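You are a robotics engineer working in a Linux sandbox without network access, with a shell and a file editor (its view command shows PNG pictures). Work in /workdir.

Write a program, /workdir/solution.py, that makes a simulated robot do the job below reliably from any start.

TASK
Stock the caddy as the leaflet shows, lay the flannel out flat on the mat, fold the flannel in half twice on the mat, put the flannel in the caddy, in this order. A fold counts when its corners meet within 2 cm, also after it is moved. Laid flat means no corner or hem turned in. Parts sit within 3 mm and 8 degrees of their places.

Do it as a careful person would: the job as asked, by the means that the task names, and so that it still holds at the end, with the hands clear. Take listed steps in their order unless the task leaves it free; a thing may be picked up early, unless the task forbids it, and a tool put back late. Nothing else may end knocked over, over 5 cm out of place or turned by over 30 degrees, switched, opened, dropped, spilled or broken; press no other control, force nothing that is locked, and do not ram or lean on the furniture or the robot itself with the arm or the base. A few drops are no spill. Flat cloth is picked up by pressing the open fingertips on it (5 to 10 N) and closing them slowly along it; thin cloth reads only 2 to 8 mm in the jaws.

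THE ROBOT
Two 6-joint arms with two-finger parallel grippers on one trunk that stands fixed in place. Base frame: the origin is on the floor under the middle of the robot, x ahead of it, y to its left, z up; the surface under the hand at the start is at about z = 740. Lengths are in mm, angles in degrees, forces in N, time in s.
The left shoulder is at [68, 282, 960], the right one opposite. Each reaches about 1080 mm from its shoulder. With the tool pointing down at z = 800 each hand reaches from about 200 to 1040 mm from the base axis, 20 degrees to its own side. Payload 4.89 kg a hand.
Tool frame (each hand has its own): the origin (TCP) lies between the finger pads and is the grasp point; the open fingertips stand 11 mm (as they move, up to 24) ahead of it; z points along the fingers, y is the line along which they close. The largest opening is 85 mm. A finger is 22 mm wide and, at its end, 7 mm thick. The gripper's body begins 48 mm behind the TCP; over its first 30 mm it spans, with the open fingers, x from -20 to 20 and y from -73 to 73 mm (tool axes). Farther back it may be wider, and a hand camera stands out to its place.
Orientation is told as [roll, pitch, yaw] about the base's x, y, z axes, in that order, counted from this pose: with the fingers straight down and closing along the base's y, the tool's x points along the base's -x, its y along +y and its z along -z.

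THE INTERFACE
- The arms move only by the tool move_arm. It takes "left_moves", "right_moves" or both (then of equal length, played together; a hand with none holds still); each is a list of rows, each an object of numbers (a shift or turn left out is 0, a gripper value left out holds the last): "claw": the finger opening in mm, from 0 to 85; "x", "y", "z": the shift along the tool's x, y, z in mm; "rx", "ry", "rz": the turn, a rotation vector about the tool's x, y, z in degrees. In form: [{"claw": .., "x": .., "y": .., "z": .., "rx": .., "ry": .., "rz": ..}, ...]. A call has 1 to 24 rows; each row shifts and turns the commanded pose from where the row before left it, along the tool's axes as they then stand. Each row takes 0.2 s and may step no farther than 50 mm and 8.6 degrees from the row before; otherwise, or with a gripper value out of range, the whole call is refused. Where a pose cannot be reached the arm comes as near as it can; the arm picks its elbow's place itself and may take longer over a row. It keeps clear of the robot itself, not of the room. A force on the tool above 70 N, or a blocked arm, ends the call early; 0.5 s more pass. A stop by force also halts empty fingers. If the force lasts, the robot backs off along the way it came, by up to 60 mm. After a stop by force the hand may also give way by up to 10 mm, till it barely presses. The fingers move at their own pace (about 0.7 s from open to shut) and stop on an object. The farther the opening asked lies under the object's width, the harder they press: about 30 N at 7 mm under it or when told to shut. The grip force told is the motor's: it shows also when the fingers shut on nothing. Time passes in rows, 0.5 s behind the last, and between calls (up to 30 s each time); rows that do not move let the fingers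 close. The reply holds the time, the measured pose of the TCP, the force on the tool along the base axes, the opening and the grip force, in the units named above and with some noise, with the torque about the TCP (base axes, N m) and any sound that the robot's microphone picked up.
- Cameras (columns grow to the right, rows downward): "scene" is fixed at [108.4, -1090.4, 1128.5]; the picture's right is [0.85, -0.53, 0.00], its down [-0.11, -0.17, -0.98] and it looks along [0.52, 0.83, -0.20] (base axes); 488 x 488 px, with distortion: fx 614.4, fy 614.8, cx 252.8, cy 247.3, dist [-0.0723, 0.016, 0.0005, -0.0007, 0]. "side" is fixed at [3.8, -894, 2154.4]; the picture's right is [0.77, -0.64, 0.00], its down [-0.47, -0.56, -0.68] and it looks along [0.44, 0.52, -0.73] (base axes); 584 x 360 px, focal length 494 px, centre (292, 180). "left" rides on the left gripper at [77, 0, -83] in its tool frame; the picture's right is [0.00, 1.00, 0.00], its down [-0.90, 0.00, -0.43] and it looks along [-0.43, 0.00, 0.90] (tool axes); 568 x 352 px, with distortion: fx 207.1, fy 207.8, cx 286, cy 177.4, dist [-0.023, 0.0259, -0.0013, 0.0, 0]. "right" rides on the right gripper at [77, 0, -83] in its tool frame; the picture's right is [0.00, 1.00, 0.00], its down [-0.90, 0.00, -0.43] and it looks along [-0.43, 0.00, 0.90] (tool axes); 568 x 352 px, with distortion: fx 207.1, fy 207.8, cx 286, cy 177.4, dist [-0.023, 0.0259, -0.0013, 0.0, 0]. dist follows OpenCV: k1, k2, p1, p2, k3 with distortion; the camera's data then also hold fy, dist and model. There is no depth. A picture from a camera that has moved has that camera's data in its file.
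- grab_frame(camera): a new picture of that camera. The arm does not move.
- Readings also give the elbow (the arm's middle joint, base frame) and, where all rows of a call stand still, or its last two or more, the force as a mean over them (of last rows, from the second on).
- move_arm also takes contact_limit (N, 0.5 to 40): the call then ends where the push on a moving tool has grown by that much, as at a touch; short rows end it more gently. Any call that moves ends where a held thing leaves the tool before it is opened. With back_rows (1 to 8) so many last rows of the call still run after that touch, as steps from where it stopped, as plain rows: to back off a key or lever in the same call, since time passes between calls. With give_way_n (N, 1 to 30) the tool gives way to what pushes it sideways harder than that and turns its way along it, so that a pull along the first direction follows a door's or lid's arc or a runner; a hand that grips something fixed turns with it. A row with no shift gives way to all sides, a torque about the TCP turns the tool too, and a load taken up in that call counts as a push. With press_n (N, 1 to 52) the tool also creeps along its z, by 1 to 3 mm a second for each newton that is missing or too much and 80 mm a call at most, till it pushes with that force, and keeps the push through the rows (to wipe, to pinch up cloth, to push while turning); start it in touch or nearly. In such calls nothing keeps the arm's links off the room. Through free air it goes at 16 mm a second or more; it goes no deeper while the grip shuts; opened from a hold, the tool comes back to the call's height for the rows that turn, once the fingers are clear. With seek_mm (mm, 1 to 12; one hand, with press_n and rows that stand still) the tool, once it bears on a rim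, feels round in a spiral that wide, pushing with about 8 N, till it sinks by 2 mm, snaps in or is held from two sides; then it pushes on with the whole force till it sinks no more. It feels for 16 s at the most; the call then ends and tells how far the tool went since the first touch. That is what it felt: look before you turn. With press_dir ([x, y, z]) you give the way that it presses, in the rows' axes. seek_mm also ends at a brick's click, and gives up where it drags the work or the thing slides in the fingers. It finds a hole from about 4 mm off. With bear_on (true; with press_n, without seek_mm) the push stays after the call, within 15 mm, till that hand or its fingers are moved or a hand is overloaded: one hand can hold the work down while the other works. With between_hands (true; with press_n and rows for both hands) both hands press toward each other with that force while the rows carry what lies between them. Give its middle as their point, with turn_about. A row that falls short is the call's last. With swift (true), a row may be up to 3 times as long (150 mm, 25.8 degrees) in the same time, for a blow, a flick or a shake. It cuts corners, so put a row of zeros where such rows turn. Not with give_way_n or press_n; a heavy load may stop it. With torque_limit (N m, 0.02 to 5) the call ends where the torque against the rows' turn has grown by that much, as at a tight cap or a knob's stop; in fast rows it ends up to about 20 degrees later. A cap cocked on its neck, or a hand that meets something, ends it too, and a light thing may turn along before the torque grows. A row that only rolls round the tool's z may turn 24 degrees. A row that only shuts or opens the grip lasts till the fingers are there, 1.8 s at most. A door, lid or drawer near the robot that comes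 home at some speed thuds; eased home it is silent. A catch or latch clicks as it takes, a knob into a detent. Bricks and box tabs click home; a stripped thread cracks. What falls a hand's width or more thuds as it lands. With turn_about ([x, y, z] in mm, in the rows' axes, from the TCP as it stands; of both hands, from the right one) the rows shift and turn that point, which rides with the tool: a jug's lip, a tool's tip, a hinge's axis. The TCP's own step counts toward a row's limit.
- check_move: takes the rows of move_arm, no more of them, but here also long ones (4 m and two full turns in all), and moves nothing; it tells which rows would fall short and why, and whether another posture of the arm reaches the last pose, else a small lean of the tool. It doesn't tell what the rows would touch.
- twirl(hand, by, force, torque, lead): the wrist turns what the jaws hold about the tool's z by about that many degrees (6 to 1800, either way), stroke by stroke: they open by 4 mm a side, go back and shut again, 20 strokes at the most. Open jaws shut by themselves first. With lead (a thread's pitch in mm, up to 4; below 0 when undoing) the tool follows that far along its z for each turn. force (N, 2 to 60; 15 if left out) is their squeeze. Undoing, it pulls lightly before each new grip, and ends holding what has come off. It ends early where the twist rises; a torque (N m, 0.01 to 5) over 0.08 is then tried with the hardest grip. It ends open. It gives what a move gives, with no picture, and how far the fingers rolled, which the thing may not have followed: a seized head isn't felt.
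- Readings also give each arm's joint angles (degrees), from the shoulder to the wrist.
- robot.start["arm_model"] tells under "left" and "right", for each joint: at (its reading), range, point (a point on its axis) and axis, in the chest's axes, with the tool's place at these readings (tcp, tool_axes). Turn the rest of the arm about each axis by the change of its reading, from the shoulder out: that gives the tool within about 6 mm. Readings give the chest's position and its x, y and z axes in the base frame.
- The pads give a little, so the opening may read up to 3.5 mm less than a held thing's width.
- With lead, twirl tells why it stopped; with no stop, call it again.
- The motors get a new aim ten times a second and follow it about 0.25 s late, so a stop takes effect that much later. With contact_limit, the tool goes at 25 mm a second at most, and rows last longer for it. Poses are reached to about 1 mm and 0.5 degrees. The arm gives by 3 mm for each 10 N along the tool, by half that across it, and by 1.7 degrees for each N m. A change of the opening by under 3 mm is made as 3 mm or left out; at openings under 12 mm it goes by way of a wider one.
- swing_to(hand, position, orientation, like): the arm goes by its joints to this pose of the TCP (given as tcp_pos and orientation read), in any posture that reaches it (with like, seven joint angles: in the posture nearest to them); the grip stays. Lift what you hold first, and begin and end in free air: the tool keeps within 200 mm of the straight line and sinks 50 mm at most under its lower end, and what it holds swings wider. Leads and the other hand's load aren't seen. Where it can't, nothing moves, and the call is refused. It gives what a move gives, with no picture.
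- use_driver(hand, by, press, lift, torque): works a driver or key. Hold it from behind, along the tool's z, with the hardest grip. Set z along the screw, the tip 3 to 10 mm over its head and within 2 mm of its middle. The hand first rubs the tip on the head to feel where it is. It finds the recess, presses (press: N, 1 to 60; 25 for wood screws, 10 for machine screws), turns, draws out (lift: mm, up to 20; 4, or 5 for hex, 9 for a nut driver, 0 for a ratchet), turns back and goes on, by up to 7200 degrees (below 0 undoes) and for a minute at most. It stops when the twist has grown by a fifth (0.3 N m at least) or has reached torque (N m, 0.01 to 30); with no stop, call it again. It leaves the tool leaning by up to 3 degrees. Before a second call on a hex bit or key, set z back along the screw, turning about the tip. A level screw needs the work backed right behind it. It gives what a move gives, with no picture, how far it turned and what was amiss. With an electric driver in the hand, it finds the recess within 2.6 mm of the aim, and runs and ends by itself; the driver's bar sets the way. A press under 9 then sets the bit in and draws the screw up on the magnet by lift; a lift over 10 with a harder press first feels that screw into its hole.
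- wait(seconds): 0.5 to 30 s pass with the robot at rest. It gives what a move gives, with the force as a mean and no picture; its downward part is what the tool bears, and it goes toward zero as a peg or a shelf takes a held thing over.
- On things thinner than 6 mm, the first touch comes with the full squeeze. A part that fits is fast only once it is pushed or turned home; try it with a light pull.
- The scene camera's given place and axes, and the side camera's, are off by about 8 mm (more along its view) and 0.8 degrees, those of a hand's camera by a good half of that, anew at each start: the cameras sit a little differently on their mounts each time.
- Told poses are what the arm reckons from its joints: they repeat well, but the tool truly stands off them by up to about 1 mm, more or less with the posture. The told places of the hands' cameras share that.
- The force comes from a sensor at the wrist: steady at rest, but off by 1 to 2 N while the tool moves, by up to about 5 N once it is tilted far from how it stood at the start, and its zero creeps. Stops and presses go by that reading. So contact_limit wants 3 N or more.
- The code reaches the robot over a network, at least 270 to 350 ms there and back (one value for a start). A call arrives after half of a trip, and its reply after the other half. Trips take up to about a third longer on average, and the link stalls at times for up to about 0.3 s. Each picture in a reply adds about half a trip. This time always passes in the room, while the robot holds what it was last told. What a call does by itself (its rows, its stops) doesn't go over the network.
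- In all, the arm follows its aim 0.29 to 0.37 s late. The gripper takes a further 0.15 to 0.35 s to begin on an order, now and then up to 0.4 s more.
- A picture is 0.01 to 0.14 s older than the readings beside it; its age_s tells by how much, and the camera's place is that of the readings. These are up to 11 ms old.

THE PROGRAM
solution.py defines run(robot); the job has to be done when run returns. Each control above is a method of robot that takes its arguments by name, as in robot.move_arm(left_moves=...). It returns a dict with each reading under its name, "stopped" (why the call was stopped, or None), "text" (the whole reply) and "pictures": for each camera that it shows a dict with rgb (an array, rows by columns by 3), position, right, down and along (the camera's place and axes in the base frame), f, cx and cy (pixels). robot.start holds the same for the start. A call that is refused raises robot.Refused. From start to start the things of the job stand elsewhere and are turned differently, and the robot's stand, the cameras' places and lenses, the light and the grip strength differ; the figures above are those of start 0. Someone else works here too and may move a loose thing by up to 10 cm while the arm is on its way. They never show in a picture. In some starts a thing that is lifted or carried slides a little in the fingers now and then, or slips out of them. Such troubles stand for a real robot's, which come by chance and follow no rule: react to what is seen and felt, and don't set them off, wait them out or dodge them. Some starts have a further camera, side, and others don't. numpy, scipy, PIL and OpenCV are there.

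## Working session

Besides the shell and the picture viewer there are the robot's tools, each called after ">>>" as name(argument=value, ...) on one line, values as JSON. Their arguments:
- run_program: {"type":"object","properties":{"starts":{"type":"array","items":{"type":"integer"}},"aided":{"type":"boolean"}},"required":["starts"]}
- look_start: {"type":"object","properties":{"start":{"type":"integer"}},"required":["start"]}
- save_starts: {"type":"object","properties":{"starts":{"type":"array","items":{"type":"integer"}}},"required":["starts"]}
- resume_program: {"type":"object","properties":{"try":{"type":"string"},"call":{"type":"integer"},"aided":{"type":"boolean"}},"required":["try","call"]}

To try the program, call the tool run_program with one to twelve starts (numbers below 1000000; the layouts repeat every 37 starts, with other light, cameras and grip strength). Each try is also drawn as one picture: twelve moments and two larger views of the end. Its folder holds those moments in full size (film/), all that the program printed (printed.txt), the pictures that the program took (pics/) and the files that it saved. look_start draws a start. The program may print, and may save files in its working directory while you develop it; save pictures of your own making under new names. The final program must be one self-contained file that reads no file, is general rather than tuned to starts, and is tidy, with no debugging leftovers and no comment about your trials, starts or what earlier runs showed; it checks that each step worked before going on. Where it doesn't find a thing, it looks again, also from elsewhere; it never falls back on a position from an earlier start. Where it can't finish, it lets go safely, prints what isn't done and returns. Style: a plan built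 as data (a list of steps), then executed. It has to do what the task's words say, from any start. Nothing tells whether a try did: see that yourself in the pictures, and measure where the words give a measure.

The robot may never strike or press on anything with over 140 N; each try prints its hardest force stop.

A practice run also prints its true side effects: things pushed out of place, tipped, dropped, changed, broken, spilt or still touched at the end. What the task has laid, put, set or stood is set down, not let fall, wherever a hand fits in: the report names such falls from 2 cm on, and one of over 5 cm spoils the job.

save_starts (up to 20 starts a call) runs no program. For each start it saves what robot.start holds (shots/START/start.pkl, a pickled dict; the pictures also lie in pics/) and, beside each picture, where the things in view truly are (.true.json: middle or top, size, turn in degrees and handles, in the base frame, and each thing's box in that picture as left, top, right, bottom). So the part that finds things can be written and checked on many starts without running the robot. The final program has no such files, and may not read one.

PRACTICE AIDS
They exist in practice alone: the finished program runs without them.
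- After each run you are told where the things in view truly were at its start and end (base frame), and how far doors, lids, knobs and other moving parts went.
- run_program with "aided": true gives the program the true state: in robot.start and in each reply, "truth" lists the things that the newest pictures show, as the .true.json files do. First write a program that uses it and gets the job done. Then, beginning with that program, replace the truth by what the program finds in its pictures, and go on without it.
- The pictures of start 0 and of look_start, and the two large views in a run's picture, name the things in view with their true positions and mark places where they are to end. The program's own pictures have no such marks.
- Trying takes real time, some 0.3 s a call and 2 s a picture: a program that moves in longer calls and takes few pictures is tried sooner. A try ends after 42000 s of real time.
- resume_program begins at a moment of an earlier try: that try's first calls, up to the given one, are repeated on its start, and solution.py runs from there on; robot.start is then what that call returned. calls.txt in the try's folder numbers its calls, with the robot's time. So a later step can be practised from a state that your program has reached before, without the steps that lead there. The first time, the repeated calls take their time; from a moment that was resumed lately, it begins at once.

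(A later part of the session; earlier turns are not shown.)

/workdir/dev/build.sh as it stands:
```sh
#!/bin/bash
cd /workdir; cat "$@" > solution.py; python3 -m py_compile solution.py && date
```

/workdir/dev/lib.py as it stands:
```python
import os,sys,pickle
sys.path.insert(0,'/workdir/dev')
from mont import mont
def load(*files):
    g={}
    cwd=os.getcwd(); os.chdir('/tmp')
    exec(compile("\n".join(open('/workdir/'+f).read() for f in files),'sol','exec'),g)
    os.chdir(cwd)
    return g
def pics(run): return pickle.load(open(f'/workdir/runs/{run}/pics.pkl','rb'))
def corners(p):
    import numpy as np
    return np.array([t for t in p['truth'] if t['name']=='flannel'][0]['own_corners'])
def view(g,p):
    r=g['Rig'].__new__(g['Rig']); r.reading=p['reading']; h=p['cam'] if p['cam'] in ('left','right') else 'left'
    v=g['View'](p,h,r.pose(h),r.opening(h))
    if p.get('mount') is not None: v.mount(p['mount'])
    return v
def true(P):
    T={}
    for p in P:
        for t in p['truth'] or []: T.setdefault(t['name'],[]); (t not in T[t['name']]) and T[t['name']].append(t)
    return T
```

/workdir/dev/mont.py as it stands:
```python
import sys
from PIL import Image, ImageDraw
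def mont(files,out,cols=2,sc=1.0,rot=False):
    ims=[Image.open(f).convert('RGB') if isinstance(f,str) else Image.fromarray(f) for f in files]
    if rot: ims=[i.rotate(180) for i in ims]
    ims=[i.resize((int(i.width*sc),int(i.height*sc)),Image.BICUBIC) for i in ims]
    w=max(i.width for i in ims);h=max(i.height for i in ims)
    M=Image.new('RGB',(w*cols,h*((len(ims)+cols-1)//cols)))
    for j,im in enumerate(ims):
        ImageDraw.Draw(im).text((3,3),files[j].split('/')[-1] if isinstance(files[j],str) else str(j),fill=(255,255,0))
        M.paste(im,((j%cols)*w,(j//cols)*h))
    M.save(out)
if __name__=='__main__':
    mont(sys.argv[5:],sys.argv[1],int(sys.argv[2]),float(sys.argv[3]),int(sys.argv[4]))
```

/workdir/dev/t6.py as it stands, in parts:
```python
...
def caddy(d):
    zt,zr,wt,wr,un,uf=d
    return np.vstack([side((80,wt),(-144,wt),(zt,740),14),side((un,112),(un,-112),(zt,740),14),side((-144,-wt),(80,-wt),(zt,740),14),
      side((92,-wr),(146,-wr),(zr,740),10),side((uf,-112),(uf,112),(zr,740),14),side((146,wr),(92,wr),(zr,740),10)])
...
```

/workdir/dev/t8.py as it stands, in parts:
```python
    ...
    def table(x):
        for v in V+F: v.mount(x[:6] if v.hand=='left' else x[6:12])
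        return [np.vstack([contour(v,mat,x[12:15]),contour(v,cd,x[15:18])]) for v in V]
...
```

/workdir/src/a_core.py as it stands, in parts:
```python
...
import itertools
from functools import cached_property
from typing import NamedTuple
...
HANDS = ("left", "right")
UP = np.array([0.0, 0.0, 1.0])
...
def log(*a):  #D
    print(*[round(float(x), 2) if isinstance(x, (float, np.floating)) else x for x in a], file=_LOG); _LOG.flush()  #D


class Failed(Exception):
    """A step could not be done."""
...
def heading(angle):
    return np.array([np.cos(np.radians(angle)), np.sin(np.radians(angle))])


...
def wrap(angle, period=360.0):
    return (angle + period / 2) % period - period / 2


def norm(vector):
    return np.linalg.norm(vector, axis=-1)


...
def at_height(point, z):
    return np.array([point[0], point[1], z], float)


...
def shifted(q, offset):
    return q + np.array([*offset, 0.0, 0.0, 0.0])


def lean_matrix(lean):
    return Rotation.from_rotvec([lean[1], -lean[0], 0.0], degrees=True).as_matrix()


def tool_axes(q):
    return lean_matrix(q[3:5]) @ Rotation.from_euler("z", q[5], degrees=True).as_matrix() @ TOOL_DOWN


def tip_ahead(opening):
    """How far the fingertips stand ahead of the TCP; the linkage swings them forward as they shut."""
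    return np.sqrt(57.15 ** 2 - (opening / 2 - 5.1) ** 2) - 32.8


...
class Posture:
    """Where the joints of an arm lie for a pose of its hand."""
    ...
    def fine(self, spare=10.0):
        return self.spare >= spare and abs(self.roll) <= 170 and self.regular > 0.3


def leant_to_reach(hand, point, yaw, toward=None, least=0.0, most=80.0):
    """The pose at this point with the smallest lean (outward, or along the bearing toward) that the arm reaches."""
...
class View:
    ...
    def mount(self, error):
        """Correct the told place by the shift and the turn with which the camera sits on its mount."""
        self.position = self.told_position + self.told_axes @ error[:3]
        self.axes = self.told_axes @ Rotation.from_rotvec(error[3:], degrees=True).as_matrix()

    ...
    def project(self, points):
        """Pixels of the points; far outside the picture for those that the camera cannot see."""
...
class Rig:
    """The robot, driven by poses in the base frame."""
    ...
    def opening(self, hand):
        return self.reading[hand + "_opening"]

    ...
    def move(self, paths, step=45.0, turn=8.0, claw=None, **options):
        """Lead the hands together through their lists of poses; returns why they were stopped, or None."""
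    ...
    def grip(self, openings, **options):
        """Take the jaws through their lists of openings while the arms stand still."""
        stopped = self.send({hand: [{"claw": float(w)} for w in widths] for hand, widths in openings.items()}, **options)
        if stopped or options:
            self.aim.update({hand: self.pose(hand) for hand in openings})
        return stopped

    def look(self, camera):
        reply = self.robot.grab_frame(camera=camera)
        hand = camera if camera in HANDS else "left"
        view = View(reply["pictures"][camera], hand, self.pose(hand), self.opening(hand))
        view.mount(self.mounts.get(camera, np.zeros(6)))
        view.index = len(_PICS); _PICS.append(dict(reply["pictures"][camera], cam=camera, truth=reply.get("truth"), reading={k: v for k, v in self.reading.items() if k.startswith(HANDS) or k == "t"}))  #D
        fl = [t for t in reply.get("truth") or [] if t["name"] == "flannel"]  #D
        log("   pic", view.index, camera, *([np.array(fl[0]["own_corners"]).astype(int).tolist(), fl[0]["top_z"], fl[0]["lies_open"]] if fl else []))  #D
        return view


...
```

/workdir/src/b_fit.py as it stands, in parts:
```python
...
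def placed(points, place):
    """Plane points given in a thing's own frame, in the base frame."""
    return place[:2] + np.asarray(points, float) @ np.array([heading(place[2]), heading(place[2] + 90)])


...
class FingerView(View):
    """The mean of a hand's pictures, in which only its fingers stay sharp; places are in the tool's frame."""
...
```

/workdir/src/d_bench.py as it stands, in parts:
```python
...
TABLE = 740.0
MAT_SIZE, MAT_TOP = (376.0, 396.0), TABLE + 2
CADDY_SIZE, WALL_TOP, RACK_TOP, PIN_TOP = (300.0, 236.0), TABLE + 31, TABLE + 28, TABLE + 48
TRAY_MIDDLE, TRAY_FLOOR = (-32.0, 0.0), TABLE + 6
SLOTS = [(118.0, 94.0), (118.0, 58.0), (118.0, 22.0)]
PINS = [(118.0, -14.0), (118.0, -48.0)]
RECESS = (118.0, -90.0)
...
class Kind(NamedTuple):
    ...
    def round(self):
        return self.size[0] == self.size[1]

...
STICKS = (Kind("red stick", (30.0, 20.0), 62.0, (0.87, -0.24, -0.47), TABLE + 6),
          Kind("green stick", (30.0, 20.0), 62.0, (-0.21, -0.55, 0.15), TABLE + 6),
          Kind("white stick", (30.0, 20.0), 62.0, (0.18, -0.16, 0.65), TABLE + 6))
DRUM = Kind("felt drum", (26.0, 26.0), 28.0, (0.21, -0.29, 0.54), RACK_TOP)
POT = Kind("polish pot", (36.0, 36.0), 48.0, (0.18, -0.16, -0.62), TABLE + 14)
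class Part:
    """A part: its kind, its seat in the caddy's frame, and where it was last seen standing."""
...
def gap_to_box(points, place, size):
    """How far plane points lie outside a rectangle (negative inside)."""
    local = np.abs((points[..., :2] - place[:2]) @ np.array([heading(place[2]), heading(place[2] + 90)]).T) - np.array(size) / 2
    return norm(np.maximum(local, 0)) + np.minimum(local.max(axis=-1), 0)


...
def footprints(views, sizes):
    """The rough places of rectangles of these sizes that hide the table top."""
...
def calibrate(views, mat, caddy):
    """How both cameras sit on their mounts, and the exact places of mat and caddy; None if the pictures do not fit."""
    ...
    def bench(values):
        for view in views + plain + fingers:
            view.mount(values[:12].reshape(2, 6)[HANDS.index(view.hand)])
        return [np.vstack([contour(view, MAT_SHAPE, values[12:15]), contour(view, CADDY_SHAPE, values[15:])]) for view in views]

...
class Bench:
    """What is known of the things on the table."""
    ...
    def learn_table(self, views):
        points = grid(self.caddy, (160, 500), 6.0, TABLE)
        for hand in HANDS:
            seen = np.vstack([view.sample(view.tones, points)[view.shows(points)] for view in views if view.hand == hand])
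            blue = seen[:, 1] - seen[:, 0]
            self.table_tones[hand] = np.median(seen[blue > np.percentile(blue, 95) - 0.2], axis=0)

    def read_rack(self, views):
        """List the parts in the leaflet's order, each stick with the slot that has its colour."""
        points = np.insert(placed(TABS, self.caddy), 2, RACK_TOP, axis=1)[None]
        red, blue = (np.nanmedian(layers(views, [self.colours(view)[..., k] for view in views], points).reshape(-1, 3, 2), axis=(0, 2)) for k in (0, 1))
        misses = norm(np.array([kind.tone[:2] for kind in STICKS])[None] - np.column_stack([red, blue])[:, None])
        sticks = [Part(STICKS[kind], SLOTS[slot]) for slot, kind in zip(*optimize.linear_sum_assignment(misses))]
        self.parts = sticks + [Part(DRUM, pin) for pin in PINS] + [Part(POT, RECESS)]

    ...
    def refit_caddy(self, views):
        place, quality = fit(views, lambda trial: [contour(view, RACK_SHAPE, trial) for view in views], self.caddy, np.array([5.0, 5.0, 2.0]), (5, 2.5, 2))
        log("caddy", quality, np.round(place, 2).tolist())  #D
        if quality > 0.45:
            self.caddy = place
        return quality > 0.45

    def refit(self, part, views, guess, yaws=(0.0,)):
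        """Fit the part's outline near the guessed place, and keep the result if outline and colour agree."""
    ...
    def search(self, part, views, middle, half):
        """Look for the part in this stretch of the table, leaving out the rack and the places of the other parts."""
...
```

```bash
cd /workdir; cat > src/e_stock.py <<'E'


# ---------------------------------------------------------------- planning grasps

PARKED = {"left": pose((640, 480, 1000)), "right": pose((640, -420, 1000))}
JAW_PLAY, RELEASE_PLAY, SQUEEZE = 12.0, 5.0, 6.0


class Hold(NamedTuple):
    """How a hand holds an upright part: its tilt about the closing line, and how far below the top the tips are."""
    hand: str
    tilt: float
    depth: float
    width: float

    def pose(self, place, top, yaw):
        q = pose(at_height(place, top - self.depth), yaw, self.tilt * heading(yaw))
        return shifted(q, -tip_ahead(self.width) * tool_axes(q)[:, 2])


@lru_cache
def hand_points(opening):
    """Points on the outside of the gripper and its camera, in the tool's frame."""
    tip, inner = tip_ahead(opening), opening / 2
    profile = ((0, 7.5), (8, 7.5), (15, 14), (26, 14), (38, 15), (48, 24))
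    points = [(x, y, tip - back) for back, thick in profile for x in (-11, 0, 11) for y in (inner, inner + thick)]
    points += [(x, y, z) for x in (-20, 0, 20) for y in np.linspace(0, 52 + inner / 2, 6) for z in (-48, -78)]
    points += [(x, y, -110) for x, y in 45 * heading(np.arange(0, 181, 30)).T]
    points += [(84 + x, y, -90 + z) for x, z in 26 * heading(np.arange(0, 360, 45)).T for y in (0, 20)]
    return np.vstack([points, np.array(points) * [1, -1, 1]])


def obstacles(bench, without):
    """What stands on the table, as rounded upright boxes: place, size, rounding and top."""
    def in_caddy(middle):
        return at_height(placed(middle, bench.caddy), bench.caddy[2])

    boxes = [(in_caddy((118, 0)), (64, 236), 0, RACK_TOP)] + [(in_caddy(pin), (0, 0), 3, PIN_TOP) for pin in PINS if pin != without.seat]
    boxes += [(in_caddy((u, 0)), (9, 236), 0, WALL_TOP) for u in (-145.5, 81.5)]
    boxes += [(in_caddy((-32, v)), (236, 9), 0, WALL_TOP) for v in (-113.5, 113.5)]
    for part in bench.parts:
        if part is not without and part.place is not None:
            rounding = part.kind.size[0] / 2 * part.kind.round
            boxes.append((part.place, np.subtract(part.kind.size, 2 * rounding), rounding, part.top))
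    return boxes


def clearance(q, opening, boxes):
    points = q[:3] + hand_points(opening) @ tool_axes(q).T
    gaps = [np.maximum(gap_to_box(points, place, size) - rounding, points[:, 2] - top).min()
            for place, size, rounding, top in boxes if norm(place[:2] - q[:2]) < 180 + max(size) / 2]
    return min(gaps + [points[:, 2].min() - TABLE])


def best_yaw(hold, kind, place, top, play, boxes):
    """The merit and the yaw of the best way to have the hand at a part in this place; no yaw if there is none."""
    if kind.round:
        yaws = np.arange(-120.0, 121.0, 10.0)
    else:
        yaws = wrap(place[2] + 90 * (hold.width == kind.size[0]) + np.array([0.0, 180.0]))
    best = (-np.inf, None)
    for yaw in yaws[np.abs(yaws) <= 135]:
        q = hold.pose(place, top, yaw)
        if q[3] > -4 and all(Posture(hold.hand, shifted(q, rise * UP)).fine(8) for rise in (0, 100)):
            room = clearance(q, hold.width + play, boxes)
            if room > 1.5:
                best = max(best, (3 * min(room, 6) + 0.2 * min(room, 20) - abs(yaw) / 45, yaw))
    return best


def plan_carry(bench, part, goal, level):
    """The best hold that suits both the part's place and the goal, with the hand's yaw at each; None if there is none."""
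    boxes, best = obstacles(bench, part), (-np.inf, None)
    for tilt, depth, hand, width in itertools.product((0, 8, -8, 16, -16, 24, -24, 32, -32), (19, 12), HANDS[::-1], set(part.kind.size)):
        hold, bonus = Hold(hand, tilt, depth, width), 0.6 * depth - 0.35 * abs(tilt)
        if bonus + 44 > best[0]:
            pick, pick_yaw = best_yaw(hold, part.kind, part.place, part.top, JAW_PLAY, boxes)
            if pick_yaw is not None:
                put, put_yaw = best_yaw(hold, part.kind, goal, level + part.kind.height, RELEASE_PLAY, boxes)
                if pick + put + bonus > best[0]:
                    best = (pick + put + bonus, (hold, pick_yaw, put_yaw))
    return best[1]
E
sed -i 's/from functools import cached_property/from functools import cached_property, lru_cache/' src/a_core.py
cat > dev/t11.py <<'E'
from lib import *
g=load('src/a_core.py','src/b_fit.py','src/d_bench.py','src/e_stock.py'); globals().update(g)
import time,json,glob
for s in range(27):
    T={}
    for f in glob.glob(f'../shots/{s}/pics/*.true.json'):
        for t in json.load(open(f))['things']: T[(t['name'],tuple(t.get('centre',t.get('top'))))]=t
    T=list(T.values()); B=Bench()
    B.caddy=at_height(np.array([t for t in T if t['name']=='caddy'][0]['top'])+[32,0,0],0); B.mat=B.caddy+[20,345,0]
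    B.parts=[Part(k,sl) for k,sl in zip(STICKS,SLOTS)]+[Part(DRUM,p) for p in PINS]+[Part(POT,RECESS)]
    for p in B.parts:
        t=[t for t in T if t['name'][:3]==p.kind.name[:3] and 'caddy' not in t['name']][0]; T.remove(t); p.place=at_height(t['centre'],t['yaw']+90)
    t0=time.time(); out=[]
    f=lambda r:'NONE' if r is None else f"{r[0].hand[0]} t{r[0].tilt} d{r[0].depth} w{r[0].width:.0f} {r[1]:.0f}>{r[2]:.0f}"
    for p in B.parts:
        seat=at_height(placed(p.seat,B.caddy),0)
        r=plan_carry(B,p,seat,p.kind.seat_level); txt=f(r)
        if r is None:
            st=at_height(placed((-60,0),B.caddy),0); txt='['+f(plan_carry(B,p,st,TRAY_FLOOR)); p.place,p.foot=st,TRAY_FLOOR
            txt+=' / '+f(plan_carry(B,p,seat,p.kind.seat_level))+']'
        p.place,p.foot=seat,p.kind.seat_level; out.append(txt)
    print(s,B.caddy[:2],' | '.join(out),round(time.time()-t0))
E
cd dev; python3 t11.py
```

```text
0 [763. -40.] r t16 d19 w20 25>0 | r t16 d19 w30 -72>90 | r t16 d19 w30 -30>90 | r t8 d19 w26 0>70 | r t0 d19 w26 0>90 | r t0 d19 w36 0>60 0
1 [813. -40.] r t32 d19 w20 -50>0 | [r t0 d19 w20 -35>0 / NONE] | [r t0 d19 w20 15>0 / NONE] | r t16 d19 w26 0>70 | r t16 d19 w26 50>60 | r t8 d19 w36 0>60 1
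2 [763. -40.] r t16 d19 w20 31>0 | r t16 d19 w30 17>90 | r t16 d19 w30 -51>90 | r t8 d19 w26 50>70 | r t0 d19 w26 -40>90 | r t0 d19 w36 80>60 1
3 [ 763. -140.] r t8 d19 w20 70>0 | r t0 d19 w30 53>90 | r t8 d19 w30 60>90 | r t8 d19 w26 0>70 | r t0 d19 w26 0>90 | r t0 d19 w36 0>60 0
4 [763. -40.] r t16 d19 w20 54>0 | r t16 d19 w30 2>90 | r t16 d19 w30 -26>90 | r t8 d19 w26 0>70 | r t0 d19 w26 0>90 | r t0 d19 w36 0>60 0
5 [763. -40.] r t16 d19 w20 -66>0 | r t16 d19 w30 -56>90 | r t16 d19 w30 -13>90 | r t8 d19 w26 0>70 | r t16 d19 w26 0>60 | r t0 d19 w36 0>60 0
6 [763.  10.] r t24 d19 w20 19>0 | l t0 d19 w30 -54>90 | r t24 d19 w30 -64>90 | r t8 d19 w26 0>70 | r t24 d12 w26 0>70 | r t0 d19 w36 0>60 0
7 [763.  10.] r t24 d19 w20 -32>0 | l t0 d19 w30 -76>90 | r t24 d19 w30 -43>90 | r t8 d19 w26 0>70 | r t8 d19 w26 0>70 | r t0 d19 w36 -40>60 1
8 [813.  60.] l t8 d19 w20 10>0 | l t8 d12 w20 -21>0 | [r t0 d19 w20 4>0 / l t-24 d19 w30 90>90] | r t24 d12 w26 0>60 | r t24 d12 w26 0>70 | r t16 d19 w36 0>50 1
9 [ 763. -140.] r t8 d19 w20 -56>0 | r t0 d19 w30 -52>90 | r t8 d19 w30 38>90 | r t0 d19 w26 0>90 | r t0 d19 w26 0>90 | r t0 d19 w36 0>60 0
10 [763. -40.] r t16 d19 w20 -4>0 | r t16 d19 w30 -59>90 | r t16 d19 w30 -59>90 | r t8 d19 w26 0>70 | r t0 d19 w26 0>90 | r t0 d19 w36 0>60 1
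11 [ 763. -140.] r t8 d19 w20 -7>0 | r t0 d19 w30 -82>90 | r t0 d19 w30 16>90 | r t0 d19 w26 0>90 | r t0 d19 w26 0>90 | r t0 d19 w36 0>60 0
12 [ 763. -140.] r t8 d19 w20 -83>0 | r t0 d19 w30 -22>90 | r t0 d19 w30 62>90 | r t0 d19 w26 0>90 | r t0 d19 w26 0>90 | r t0 d19 w36 90>60 0
13 [813. -90.] r t24 d19 w20 30>0 | [r t0 d19 w20 -79>0 / NONE] | r t32 d19 w30 -45>90 | r t8 d19 w26 0>60 | r t8 d19 w26 60>70 | r t8 d19 w36 0>60 1
14 [763.  60.] l t8 d19 w30 -61>90 | [r t8 d19 w20 83>0 / l t0 d19 w30 90>90] | l t24 d19 w30 1>-90 | l t8 d19 w26 0>-80 | l t16 d12 w26 -20>-90 | r t8 d19 w36 0>60 1
15 [813.  60.] l t16 d19 w30 -27>-90 | [r t32 d19 w30 -4>90 / l t24 d19 w30 90>-90] | [r t32 d19 w30 36>90 / l t-24 d19 w30 90>90] | r t24 d12 w26 60>60 | r t24 d12 w26 0>70 | r t16 d19 w36 0>50 1
16 [ 763. -140.] r t8 d19 w20 55>0 | r t0 d19 w30 61>90 | r t0 d19 w30 -69>90 | r t0 d19 w26 0>90 | r t0 d19 w26 0>90 | r t0 d19 w36 0>60 0
17 [763.  10.] r t24 d19 w20 43>0 | r t32 d19 w30 -7>90 | r t24 d19 w30 -4>90 | r t8 d19 w26 0>70 | r t8 d19 w26 0>70 | r t0 d19 w36 0>60 1
18 [763. -90.] r t8 d19 w20 -13>0 | r t8 d19 w30 13>90 | r t0 d19 w30 -71>90 | r t8 d19 w26 0>70 | r t0 d19 w26 0>90 | r t16 d19 w36 0>50 0
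19 [ 763. -140.] r t8 d19 w20 -74>0 | r t0 d19 w30 85>90 | r t0 d19 w30 -79>90 | r t0 d19 w26 0>90 | r t0 d19 w26 0>90 | r t0 d19 w36 0>60 0
20 [ 763. -140.] r t8 d19 w20 -12>0 | r t0 d19 w30 -30>90 | r t0 d19 w30 -36>90 | r t0 d19 w26 0>90 | r t0 d19 w26 70>90 | r t0 d19 w36 0>60 1
21 [763.  60.] l t24 d19 w20 -23>0 | l t0 d19 w30 -47>90 | r t32 d19 w30 59>90 | r t16 d19 w26 0>70 | r t8 d19 w26 0>60 | r t8 d19 w36 0>60 1
22 [763.  10.] r t24 d19 w20 59>0 | r t32 d19 w30 54>90 | r t24 d19 w30 63>90 | r t8 d19 w26 0>70 | r t8 d19 w26 0>70 | r t8 d19 w36 -20>60 1
23 [763. -40.] l t8 d19 w20 -77>0 | r t16 d19 w30 -86>90 | r t16 d19 w30 -2>90 | r t8 d19 w26 0>70 | r t0 d19 w26 0>90 | r t0 d19 w36 0>60 1
24 [813.  10.] r t32 d19 w20 88>0 | [r t16 d19 w30 17>90 / l t-32 d19 w30 90>90] | [r t24 d19 w30 4>90 / NONE] | r t24 d12 w26 0>70 | r t16 d19 w26 0>60 | r t16 d19 w36 0>50 1
25 [813. -90.] l t16 d19 w20 -33>0 | [r t0 d19 w20 -77>0 / NONE] | r t32 d19 w30 -25>90 | r t8 d19 w26 0>60 | r t8 d19 w26 0>70 | r t8 d19 w36 0>60 1
26 [ 763. -140.] r t8 d19 w20 79>0 | r t0 d19 w30 24>90 | r t0 d19 w30 83>90 | r t0 d19 w26 0>90 | r t0 d19 w26 0>90 | r t0 d19 w36 0>60 0
```

```bash
cd /workdir; cat > dev/t5.py <<'E'
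from lib import *
g=load('src/a_core.py','src/b_fit.py'); globals().update(g)
M=pickle.load(open('mounts.pkl','rb'))
ims=[]
for s,hx in ((8,7.),(22,7.)):
    P=pics(f'012_start{s}')
    V=[view(g,p) for p in P if p['cam']=='right']
    f=FingerView(V); f.mount(M[s][6:12])
    im=np.mean([v.rgb for v in V],0)
    im=(np.clip(im/140,0,1)**0.7*255).astype(np.uint8)
    sc=5; x0,y0=110,205
    im=cv2.resize(im[y0:345,x0:250],None,fx=sc,fy=sc,interpolation=cv2.INTER_CUBIC)
    o=42.65; t=tip_ahead(85)
    for x,col in ((hx,(0,255,0)),(11,(255,0,0))):
        pts=np.array([[x,-(o+th),t-b] for b,th in ((0, 7.5), (8, 7.5), (15, 14), (26, 14), (38, 15), (48, 24))])
        px=((f.project(pts)-[x0,y0]+.5)*sc-.5).round().astype(int)
        cv2.polylines(im,[px],False,col,1)
        for p in px: cv2.circle(im,tuple(p),2,col,-1)
    ims.append(im)
mont(ims,'/workdir/v/a.png',2,1,True)
E
cd dev; python3 t5.py
```

```text
(no output)
```

View /workdir/v/a.png

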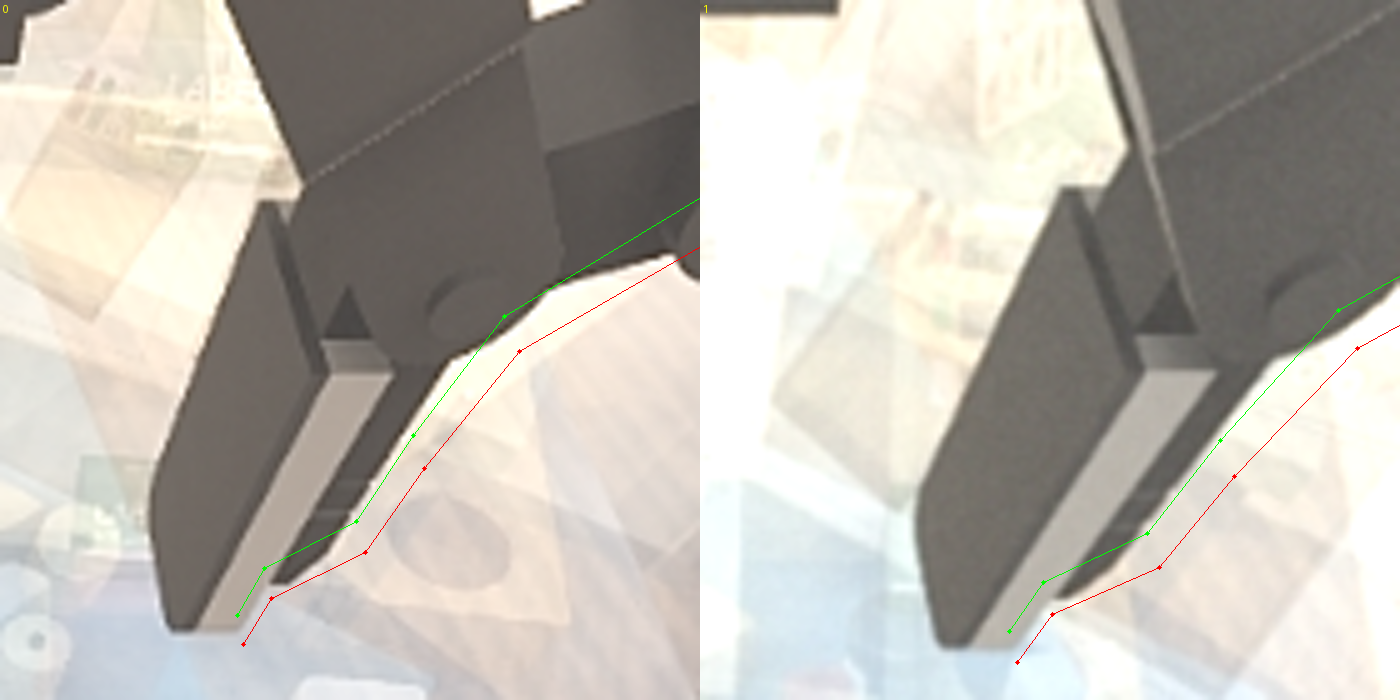

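```bash
cd /workdir; python3 - <<'E'
s=open('/workdir/src/e_stock.py').read()
s=s.replace('''    profile = ((0, 7.5), (8, 7.5), (15, 14), (26, 14), (38, 15), (48, 24))
    points = [(x, y, tip - back) for back, thick in profile for x in (-11, 0, 11) for y in (inner, inner + thick)]
''','''    profile = ((0, 7, 11), (6, 10, 7), (11, 13.5, 7), (20, 7, 11), (25, 13.5, 7), (38, 15, 14), (48, 22, 14))
    points = [(x, y, tip - back) for back, thick, half in profile for x in (-half, 0, half) for y in (inner, inner + thick)]
''')
s=s.replace("(19, 12), HANDS","(19, 14, 9), HANDS").replace("if room > 1.5:","if room > 0.0:").replace("RELEASE_PLAY, SQUEEZE = 12.0, 5.0, 6.0","RELEASE_PLAY, SQUEEZE = 12.0, 4.0, 6.0")
s+='''

# ---------------------------------------------------------------- stocking

SURVEY_MIDDLES = {"left": (730.0, 250.0), "right": (730.0, -170.0)}
SURVEY_STATIONS = (((0, 0, 1000), 0, (0, 0)), ((20, -90, 960), 55, (0, 18)), ((110, -30, 940), 100, (8, 0)), ((-70, 0, 930), 0, (32, 0)),
                   ((20, 90, 960), -55, (0, -18)), ((110, 30, 940), -100, (8, 0)), ((60, 0, 960), 0, (-15, 0)))
PART_RANGE = ((830.0, -200.0), (280.0, 420.0))


class Stocker:
    """Finds the things on the table and puts the parts into the caddy."""

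    def __init__(self, rig, bench):
        self.rig, self.bench = rig, bench

    def tour(self, hands, offset=(0.0, 0.0)):
        """Pictures of the table from all round."""
        views = []
        for point, yaw, lean in SURVEY_STATIONS:
            self.rig.move({hand: [pose(at_height(np.add(SURVEY_MIDDLES[hand], offset), 0) + point, yaw, lean)] for hand in hands},
                          claw=dict.fromkeys(hands, 85))
            views += [self.rig.look(hand) for hand in hands]
        return views

    def survey(self):
        bench = self.bench
        for offset in ((0, 0), (-40, 70), (-40, -70)):
            views = self.tour(HANDS, offset)
            places = footprints(views, (MAT_SIZE, CADDY_SIZE))
            found = all(place is not None for place in places) and calibrate(views, *places)
            if found:
                self.rig.mounts, bench.mat, bench.caddy = found
                bench.learn_table(views)
                bench.read_rack(views)
                for part in bench.parts:
                    bench.search(part, views, *PART_RANGE)
                return
        raise Failed("the mat and the caddy were not found")

    def make_room(self, hand):
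        """Park the other hand."""
        other = HANDS[1 - HANDS.index(hand)]
        if norm(self.rig.aim[other] - PARKED[other]) > 10:
            self.rig.move({other: [at_least(self.rig.aim[other], 930), PARKED[other]]})

    def find_again(self, part):
        """Look for a part that is not where it was: first round that place, then all over the table."""
        last, part.place = part.place, None
        if last is not None:
            hand = "right" if last[1] < 60 else "left"
            self.make_room(hand)
            views = []
            for yaw in (-60.0, 0.0, 60.0):
                q = leant_to_reach(hand, at_height(last[:2] - 50 * heading(yaw), 930), yaw)
                self.rig.move({hand: [at_least(self.rig.aim[hand], 900), q]}, claw={hand: 85})
                views.append(self.rig.look(hand))
            if self.bench.search(part, views, last, (150, 150)):
                return
        if not self.bench.search(part, self.tour(HANDS), *PART_RANGE):
            raise Failed(f"the {part.kind.name} was not found")

    def route(self, part, final):
        """The goal, its level and the way to hold the part: its seat, or else the tray, from where another hold reaches the seat."""
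        caddy = self.bench.caddy
        goals = [(part.seat, part.kind.seat_level)] + [((-60.0, 0.0), TRAY_FLOOR)] * (not final)
        for spot, level in goals:
            plan = plan_carry(self.bench, part, at_height(placed(spot, caddy), caddy[2]), level)
            if plan:
                return spot, level, *plan
        raise Failed(f"no hold brings the {part.kind.name} to its seat")

    def pick(self, part, hold, yaw):
        """Take the part; False if it is not where it was seen, or not in the jaws afterwards."""
        rig, hand, views = self.rig, hold.hand, []
        turn = 0.0 if part.kind.round else yaw - part.place[2]
        self.make_room(hand)
        for rise in (95, 42):
            seen = part.place
            over = shifted(hold.pose(seen, part.top, seen[2] + turn if not part.kind.round else yaw), rise * UP)
            over = at_least(over, 830 - tip_ahead(85) * tool_axes(over)[2, 2]) if rise < 50 else at_least(over, 880)
            rig.move({hand: [over] if views else [at_least(rig.aim[hand], over[2]), over]}, claw={hand: 85})
            views.append(rig.look(hand))
            if not self.bench.refit(part, views, seen) or norm(part.place[:2] - seen[:2]) > 8:
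                return False
        q = hold.pose(part.place, part.top, part.place[2] + turn if not part.kind.round else yaw)
        rig.grip({hand: [hold.width + JAW_PLAY]})
        rig.move({hand: [shifted(q, (hold.depth + 8) * UP)]})
        blocked = rig.move({hand: [q]}, contact_limit=5.0)
        if not blocked:
            rig.grip({hand: [hold.width - SQUEEZE]})
        if blocked or not self.holds(hold):
            self.release(hand, hold.width + JAW_PLAY)
            return False
        return True

    def holds(self, hold):
        return -4.5 < self.rig.opening(hold.hand) - hold.width < 2.5

    def release(self, hand, opening):
        self.rig.grip({hand: [opening]})
        self.rig.move({hand: [shifted(self.rig.aim[hand], 12 * UP), at_least(self.rig.aim[hand], 880)]})

    def put(self, part, hold, yaw, spot, level):
        """Carry the held part to the spot in the caddy and set it down there; False if it did not get there."""
        rig, bench, hand = self.rig, self.bench, hold.hand
        top, turn = level + part.kind.height, yaw - bench.caddy[2]
        rim = level if spot != part.seat else PIN_TOP if part.kind is DRUM else RACK_TOP

        def over(foot):
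            return hold.pose(placed(spot, bench.caddy), foot + part.kind.height, bench.caddy[2] + turn)

        cruise = max(top for *_, top in obstacles(bench, part)) + 12
        start, end = at_least(rig.aim[hand], over(cruise)[2]), over(cruise)
        way = [start + share * (end - start) for share in np.linspace(0, 1, 5)]
        for q in way:
            q[3:5] = hold.tilt * heading(q[5])
        rig.move({hand: way}, step=40)
        view = rig.look(hand)
        if not self.holds(hold):
            return False
        bench.refit_caddy([view])
        rig.move({hand: [over(rim + 5)]})
        rig.look(hand)  #D
        rig.move({hand: [over(level - 4)]}, contact_limit=6.0)
        short = rig.pose(hand)[2] - over(level)[2]
        log("short", short)  #D
        if short > 5 and spot == part.seat:
            rig.grip({hand: [hold.width - SQUEEZE] * 6}, press_n=8.0, seek_mm=6.0, press_dir=(-tool_axes(rig.aim[hand])[2]).tolist())
            log("seek", rig.reading["text"][:400], rig.pose(hand)[2] - over(level)[2])  #D
        rig.look(hand)  #D
        self.release(hand, hold.width + RELEASE_PLAY)
        part.place, part.foot, part.seated = at_height(placed(spot, bench.caddy), bench.caddy[2]), level, spot == part.seat
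        rig.grip({hand: [85]})
        log("check", bench.refit(part, [rig.look(hand)], part.place), part.place[:2] - placed(spot, bench.caddy))  #D
        return True

    def stock(self, index):
        part = self.bench.parts[index]
        for attempt in range(6):
            if part.place is None:
                self.find_again(part)
            spot, level, hold, pick_yaw, put_yaw = self.route(part, part.foot == TRAY_FLOOR)
            log("STOCK", part.kind.name, part.place, spot, hold, pick_yaw, put_yaw)  #D
            if not (self.pick(part, hold, pick_yaw) and self.put(part, hold, put_yaw, spot, level)):
                print("trouble", part.kind.name, self.rig.reading["t"])  #D
                self.find_again(part)
            if part.seated:
                return
        raise Failed(f"the {part.kind.name} could not be seated")
'''
open('/workdir/src/e_stock.py','w').write(s)
s=open('/workdir/src/a_core.py').read()
s=s.replace('''def lean_matrix(lean):''','''def at_least(q, z):
    return shifted(q, max(0.0, z - q[2]) * UP)


def lean_matrix(lean):''')
s=s.replace('''dict(reply["pictures"][camera], cam=camera,''','''dict(reply["pictures"][camera], cam=camera, mount=self.mounts.get(camera),''')
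open('/workdir/src/a_core.py','w').write(s)
E
cat > dev/exp4.py <<'E'


def run(robot):
    robot.start.update(robot.wait(seconds=0.5))
    rig, bench = Rig(robot), Bench()
    stocker = Stocker(rig, bench)
    try:
        stocker.survey()
        for index in range(6):
            stocker.stock(index)
    except Failed as e:
        print("FAILED", e)
    finally:
        pickle.dump(_PICS, open("pics.pkl", "wb"))
E
dev/build.sh src/a_core.py src/b_fit.py src/d_bench.py src/e_stock.py dev/exp4.py; cd dev; python3 t11.py | grep -c NONE;  python3 t11.py | grep -E "^(1|13|24|25) "
```

```text
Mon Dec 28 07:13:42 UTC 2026
0
1 [813. -40.] r t32 d19 w20 -50>0 | r t24 d19 w20 -35>0 | r t16 d19 w20 15>0 | r t16 d19 w26 0>70 | r t16 d19 w26 50>60 | r t8 d19 w36 0>60 1
13 [813. -90.] r t24 d19 w20 30>0 | r t16 d19 w20 -79>0 | r t32 d19 w30 -45>90 | r t8 d19 w26 0>60 | r t8 d19 w26 50>70 | r t8 d19 w36 0>60 1
24 [813.  10.] r t32 d19 w20 88>0 | [r t16 d19 w30 17>90 / l t32 d19 w30 90>-90] | [r t24 d19 w30 4>90 / l t16 d19 w20 0>0] | r t24 d14 w26 0>70 | r t16 d19 w26 0>60 | r t16 d19 w36 0>50 2
25 [813. -90.] l t16 d19 w20 -33>0 | r t16 d19 w20 -77>0 | r t32 d19 w30 -25>90 | r t8 d19 w26 0>60 | r t8 d19 w26 0>70 | r t8 d19 w36 0>60 1
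```

>>> run_program(starts=[0,1,3,15,24,22], aided=true)

```text
start 0: the program ran to its end; ended at 140 s after 94 calls; force stops 0; side effects: none; picture: runs/013_start0/film.png
truly, at the start (base frame, mm): red compound stick middle [948.0, -148.0, 771.0], turned -65.0 degrees; green compound stick middle [664.0, -268.0, 771.0], turned -72.0 degrees; white compound stick middle [961.0, -320.0, 771.0], turned -30.0 degrees; felt drum middle [656.0, -342.0, 754.0], turned 177.0 degrees; felt drum middle [773.0, -389.0, 754.0], turned -153.0 degrees; polish pot middle [752.0, -249.0, 764.0], turned 49.0 degrees; flannel middle [728.0, 316.0, 763.0], its own corners [[791.0, 393.0, 751.0], [718.0, 330.0, 743.0], [642.0, 215.0, 743.0], [773.0, 291.0, 744.0]], 18% lying open; mat top [783.0, 305.0, 742.0], turned -90.0 degrees; caddy top [731.0, -40.0, 746.0], turned -90.0 degrees; polishing caddy middle [763.0, -40.0, 764.0], turned -90.0 degrees
truly, at the end (base frame, mm): red compound stick middle [882.0, 54.0, 779.0], turned -90.0 degrees; green compound stick middle [669.0, -285.0, 755.0], turned -12.0 degrees; white compound stick middle [961.0, -320.0, 771.0], turned -30.0 degrees; felt drum middle [656.0, -342.0, 754.0], turned 177.0 degrees; felt drum middle [773.0, -389.0, 754.0], turned -153.0 degrees; polish pot middle [752.0, -249.0, 764.0], turned 49.0 degrees; flannel middle [728.0, 316.0, 763.0], its own corners [[791.0, 393.0, 751.0], [718.0, 330.0, 743.0], [642.0, 215.0, 743.0], [773.0, 291.0, 744.0]], 18% lying open; mat top [783.0, 305.0, 742.0], turned -90.0 degrees; caddy top [731.0, -40.0, 746.0], turned -90.0 degrees; polishing caddy middle [763.0, -40.0, 764.0], turned -90.0 degrees; caddy leaflet middle [1114.0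, -112.0, 873.0], turned -93.0 degrees
trouble green stick 79.1
trouble green stick 104.1
FAILED the green stick was not found

start 1: the program ran to its end; ended at 97 s after 59 calls; force stops 0; side effects: none; picture: runs/013_start1/film.png
truly, at the start (base frame, mm): red compound stick middle [997.0, -211.0, 771.0], turned 40.0 degrees; green compound stick middle [843.0, -218.0, 771.0], turned 55.0 degrees; white compound stick middle [751.0, -326.0, 771.0], turned 105.0 degrees; felt drum middle [999.0, -302.0, 754.0], turned 20.0 degrees; felt drum middle [736.0, -191.0, 754.0], turned 3.0 degrees; polish pot middle [859.0, -400.0, 764.0], turned 156.0 degrees; flannel middle [847.0, 331.0, 765.0], its own corners [[851.0, 435.0, 763.0], [825.0, 343.0, 743.0], [818.0, 210.0, 743.0], [904.0, 341.0, 743.0]], 18% lying open; mat top [833.0, 305.0, 742.0], turned -90.0 degrees; caddy top [781.0, -40.0, 746.0], turned -90.0 degrees
truly, at the end (base frame, mm): red compound stick middle [931.0, 52.0, 779.0], turned 90.0 degrees; green compound stick middle [754.0, -41.0, 777.0], turned 90.0 degrees; white compound stick middle [751.0, -326.0, 771.0], turned 105.0 degrees; felt drum middle [999.0, -302.0, 754.0], turned 20.0 degrees; felt drum middle [736.0, -191.0, 754.0], turned 3.0 degrees; polish pot middle [859.0, -400.0, 764.0], turned 156.0 degrees; flannel middle [847.0, 331.0, 765.0], its own corners [[851.0, 435.0, 763.0], [825.0, 343.0, 743.0], [818.0, 210.0, 743.0], [904.0, 341.0, 743.0]], 18% lying open; mat top [833.0, 305.0, 742.0], turned -90.0 degrees; caddy top [781.0, -41.0, 746.0], turned -90.0 degrees; polishing caddy middle [813.0, -41.0, 764.0], turned -90.0 degrees; caddy leaflet middle [1171.0, -107.0, 873.0],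 turned -98.0 degrees
FAILED no hold brings the green stick to its seat

start 3: the program ran to its end; ended at 210 s after 134 calls; force stops 0; side effects: none; picture: runs/013_start3/film.png
truly, at the start (base frame, mm): red compound stick middle [770.0, -435.0, 771.0], turned 160.0 degrees; green compound stick middle [851.0, -343.0, 771.0], turned 53.0 degrees; white compound stick middle [952.0, -244.0, 771.0], turned 60.0 degrees; felt drum middle [963.0, -360.0, 754.0], turned 2.0 degrees; felt drum middle [755.0, -335.0, 754.0], turned 123.0 degrees; polish pot middle [648.0, -392.0, 764.0], turned 54.0 degrees; flannel middle [764.0, 173.0, 764.0], its own corners [[806.0, 266.0, 753.0], [748.0, 191.0, 743.0], [727.0, 62.0, 743.0], [804.0, 160.0, 743.0]], 18% lying open; mat top [783.0, 205.0, 742.0], turned -90.0 degrees; caddy top [731.0, -140.0, 746.0], turned -90.0 degrees; polishing caddy middle [763.0, -140.0, 764.0], turned -90.0 degrees
truly, at the end (base frame, mm): red compound stick middle [879.0, -48.0, 779.0], turned 89.0 degrees; green compound stick middle [880.0, -84.0, 779.0], turned 90.0 degrees; white compound stick middle [879.0, -119.0, 779.0], turned 90.0 degrees; felt drum middle [879.0, -190.0, 782.0], turned -69.0 degrees; felt drum middle [879.0, -156.0, 782.0], turned 63.0 degrees; polish pot middle [879.0, -232.0, 772.0], turned -7.0 degrees; flannel middle [764.0, 173.0, 764.0], its own corners [[806.0, 266.0, 753.0], [748.0, 191.0, 743.0], [727.0, 62.0, 743.0], [804.0, 160.0, 743.0]], 18% lying open; mat top [783.0, 205.0, 742.0], turned -90.0 degrees; caddy top [729.0, -142.0, 746.0], turned -90.0 degrees; polishing caddy middle [761.0, -142.0, 764.0], turned -90.0 degrees; caddy leaflet middle [1125.0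, -123.0, 873.0], turned -83.0 degrees

start 15: the program ran to its end; ended at 172 s after 101 calls; force stops 0; side effects: none; picture: runs/013_start15/film.png
truly, at the start (base frame, mm): red compound stick middle [814.0, -165.0, 771.0], turned 153.0 degrees; green compound stick middle [1021.0, -131.0, 771.0], turned -4.0 degrees; white compound stick middle [1009.0, -59.0, 771.0], turned 36.0 degrees; felt drum middle [827.0, -92.0, 754.0], turned -61.0 degrees; felt drum middle [858.0, -247.0, 754.0], turned 47.0 degrees; polish pot middle [734.0, -122.0, 764.0], turned 22.0 degrees; flannel middle [831.0, 416.0, 765.0], its own corners [[840.0, 521.0, 755.0], [807.0, 426.0, 743.0], [813.0, 313.0, 743.0], [891.0, 420.0, 746.0]], 17% lying open; mat top [833.0, 405.0, 742.0], turned -90.0 degrees; caddy top [781.0, 60.0, 746.0], turned -90.0 degrees; polishing caddy middle [813.0, 60.0, 764.0], turned -90.0 degrees
truly, at the end (base frame, mm): red compound stick middle [931.0, 153.0, 779.0], turned 90.0 degrees; green compound stick middle [931.0, 118.0, 779.0], turned -90.0 degrees; white compound stick middle [1009.0, -59.0, 771.0], turned 36.0 degrees; felt drum middle [827.0, -92.0, 754.0], turned -61.0 degrees; felt drum middle [858.0, -247.0, 754.0], turned 47.0 degrees; polish pot middle [734.0, -122.0, 764.0], turned 22.0 degrees; flannel middle [831.0, 416.0, 765.0], its own corners [[840.0, 521.0, 755.0], [807.0, 426.0, 743.0], [813.0, 313.0, 743.0], [891.0, 420.0, 746.0]], 17% lying open; mat top [833.0, 405.0, 742.0], turned -90.0 degrees; caddy top [781.0, 60.0, 746.0], turned -90.0 degrees; polishing caddy middle [813.0, 60.0, 764.0], turned -90.0 degrees; caddy leaflet middle [1170.0, 32.0, 873.0], turned -86.0 degrees
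FAILED the white stick was not found

start 24: the program ran to its end; ended at 174 s after 100 calls; force stops 0; side effects: none; picture: runs/013_start24/film.png
truly, at the start (base frame, mm): red compound stick middle [857.0, -243.0, 771.0], turned 178.0 degrees; green compound stick middle [985.0, -216.0, 771.0], turned -163.0 degrees; white compound stick middle [995.0, -71.0, 771.0], turned 4.0 degrees; felt drum middle [766.0, -332.0, 754.0], turned -168.0 degrees; felt drum middle [796.0, -154.0, 754.0], turned -103.0 degrees; polish pot middle [683.0, -181.0, 764.0], turned 125.0 degrees; flannel middle [881.0, 305.0, 766.0], its own corners [[908.0, 401.0, 755.0], [866.0, 321.0, 743.0], [844.0, 182.0, 743.0], [934.0, 304.0, 743.0]], 18% lying open; mat top [833.0, 355.0, 742.0], turned -90.0 degrees; caddy top [781.0, 10.0, 746.0], turned -90.0 degrees; polishing caddy middle [813.0, 10.0, 764.0], turned -90.0 degrees
truly, at the end (base frame, mm): red compound stick middle [931.0, 104.0, 779.0], turned 90.0 degrees; green compound stick middle [931.0, 68.0, 779.0], turned 90.0 degrees; white compound stick middle [995.0, -71.0, 771.0], turned 4.0 degrees; felt drum middle [766.0, -332.0, 754.0], turned -168.0 degrees; felt drum middle [796.0, -154.0, 754.0], turned -103.0 degrees; polish pot middle [683.0, -181.0, 764.0], turned 125.0 degrees; flannel middle [881.0, 305.0, 766.0], its own corners [[908.0, 401.0, 755.0], [866.0, 321.0, 743.0], [844.0, 182.0, 743.0], [934.0, 304.0, 743.0]], 18% lying open; mat top [833.0, 355.0, 742.0], turned -90.0 degrees; caddy top [781.0, 10.0, 746.0], turned -90.0 degrees; polishing caddy middle [813.0, 10.0, 764.0], turned -90.0 degrees; caddy leaflet middle [1137.0, 13.0, 873.0], turned -95.0 degrees
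FAILED the white stick was not found

start 22: the program ran to its end; ended at 305 s after 137 calls; force stops 0; side effects: none; picture: runs/013_start22/film.png
truly, at the start (base frame, mm): red compound stick middle [874.0, -180.0, 771.0], turned -31.0 degrees; green compound stick middle [812.0, -205.0, 771.0], turned 54.0 degrees; white compound stick middle [932.0, -219.0, 771.0], turned 63.0 degrees; felt drum middle [717.0, -195.0, 754.0], turned 131.0 degrees; felt drum middle [781.0, -280.0, 754.0], turned 156.0 degrees; polish pot middle [929.0, -160.0, 764.0], turned -155.0 degrees; flannel middle [753.0, 362.0, 762.0], its own corners [[818.0, 441.0, 753.0], [743.0, 384.0, 743.0], [687.0, 276.0, 743.0], [784.0, 315.0, 743.0]], 18% lying open; mat top [783.0, 355.0, 742.0], turned -90.0 degrees; caddy top [731.0, 10.0, 746.0], turned -90.0 degrees
truly, at the end (base frame, mm): red compound stick middle [892.0, 114.0, 779.0], turned -87.0 degrees; green compound stick middle [893.0, 79.0, 779.0], turned 91.0 degrees; white compound stick middle [905.0, 43.0, 782.0], turned 91.0 degrees; felt drum middle [881.0, -1.0, 782.0], turned -159.0 degrees; felt drum middle [879.0, -35.0, 782.0], turned -141.0 degrees; polish pot middle [902.0, -75.0, 782.0], turned -112.0 degrees; flannel middle [753.0, 362.0, 762.0], its own corners [[818.0, 441.0, 753.0], [743.0, 384.0, 743.0], [687.0, 276.0, 743.0], [784.0, 315.0, 743.0]], 18% lying open; caddy top [744.0, 17.0, 746.0], turned -89.0 degrees; polishing caddy middle [776.0, 17.0, 764.0], turned -89.0 degrees; caddy leaflet middle [1095.0, -61.0, 873.0], turned -92.0 degrees
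```

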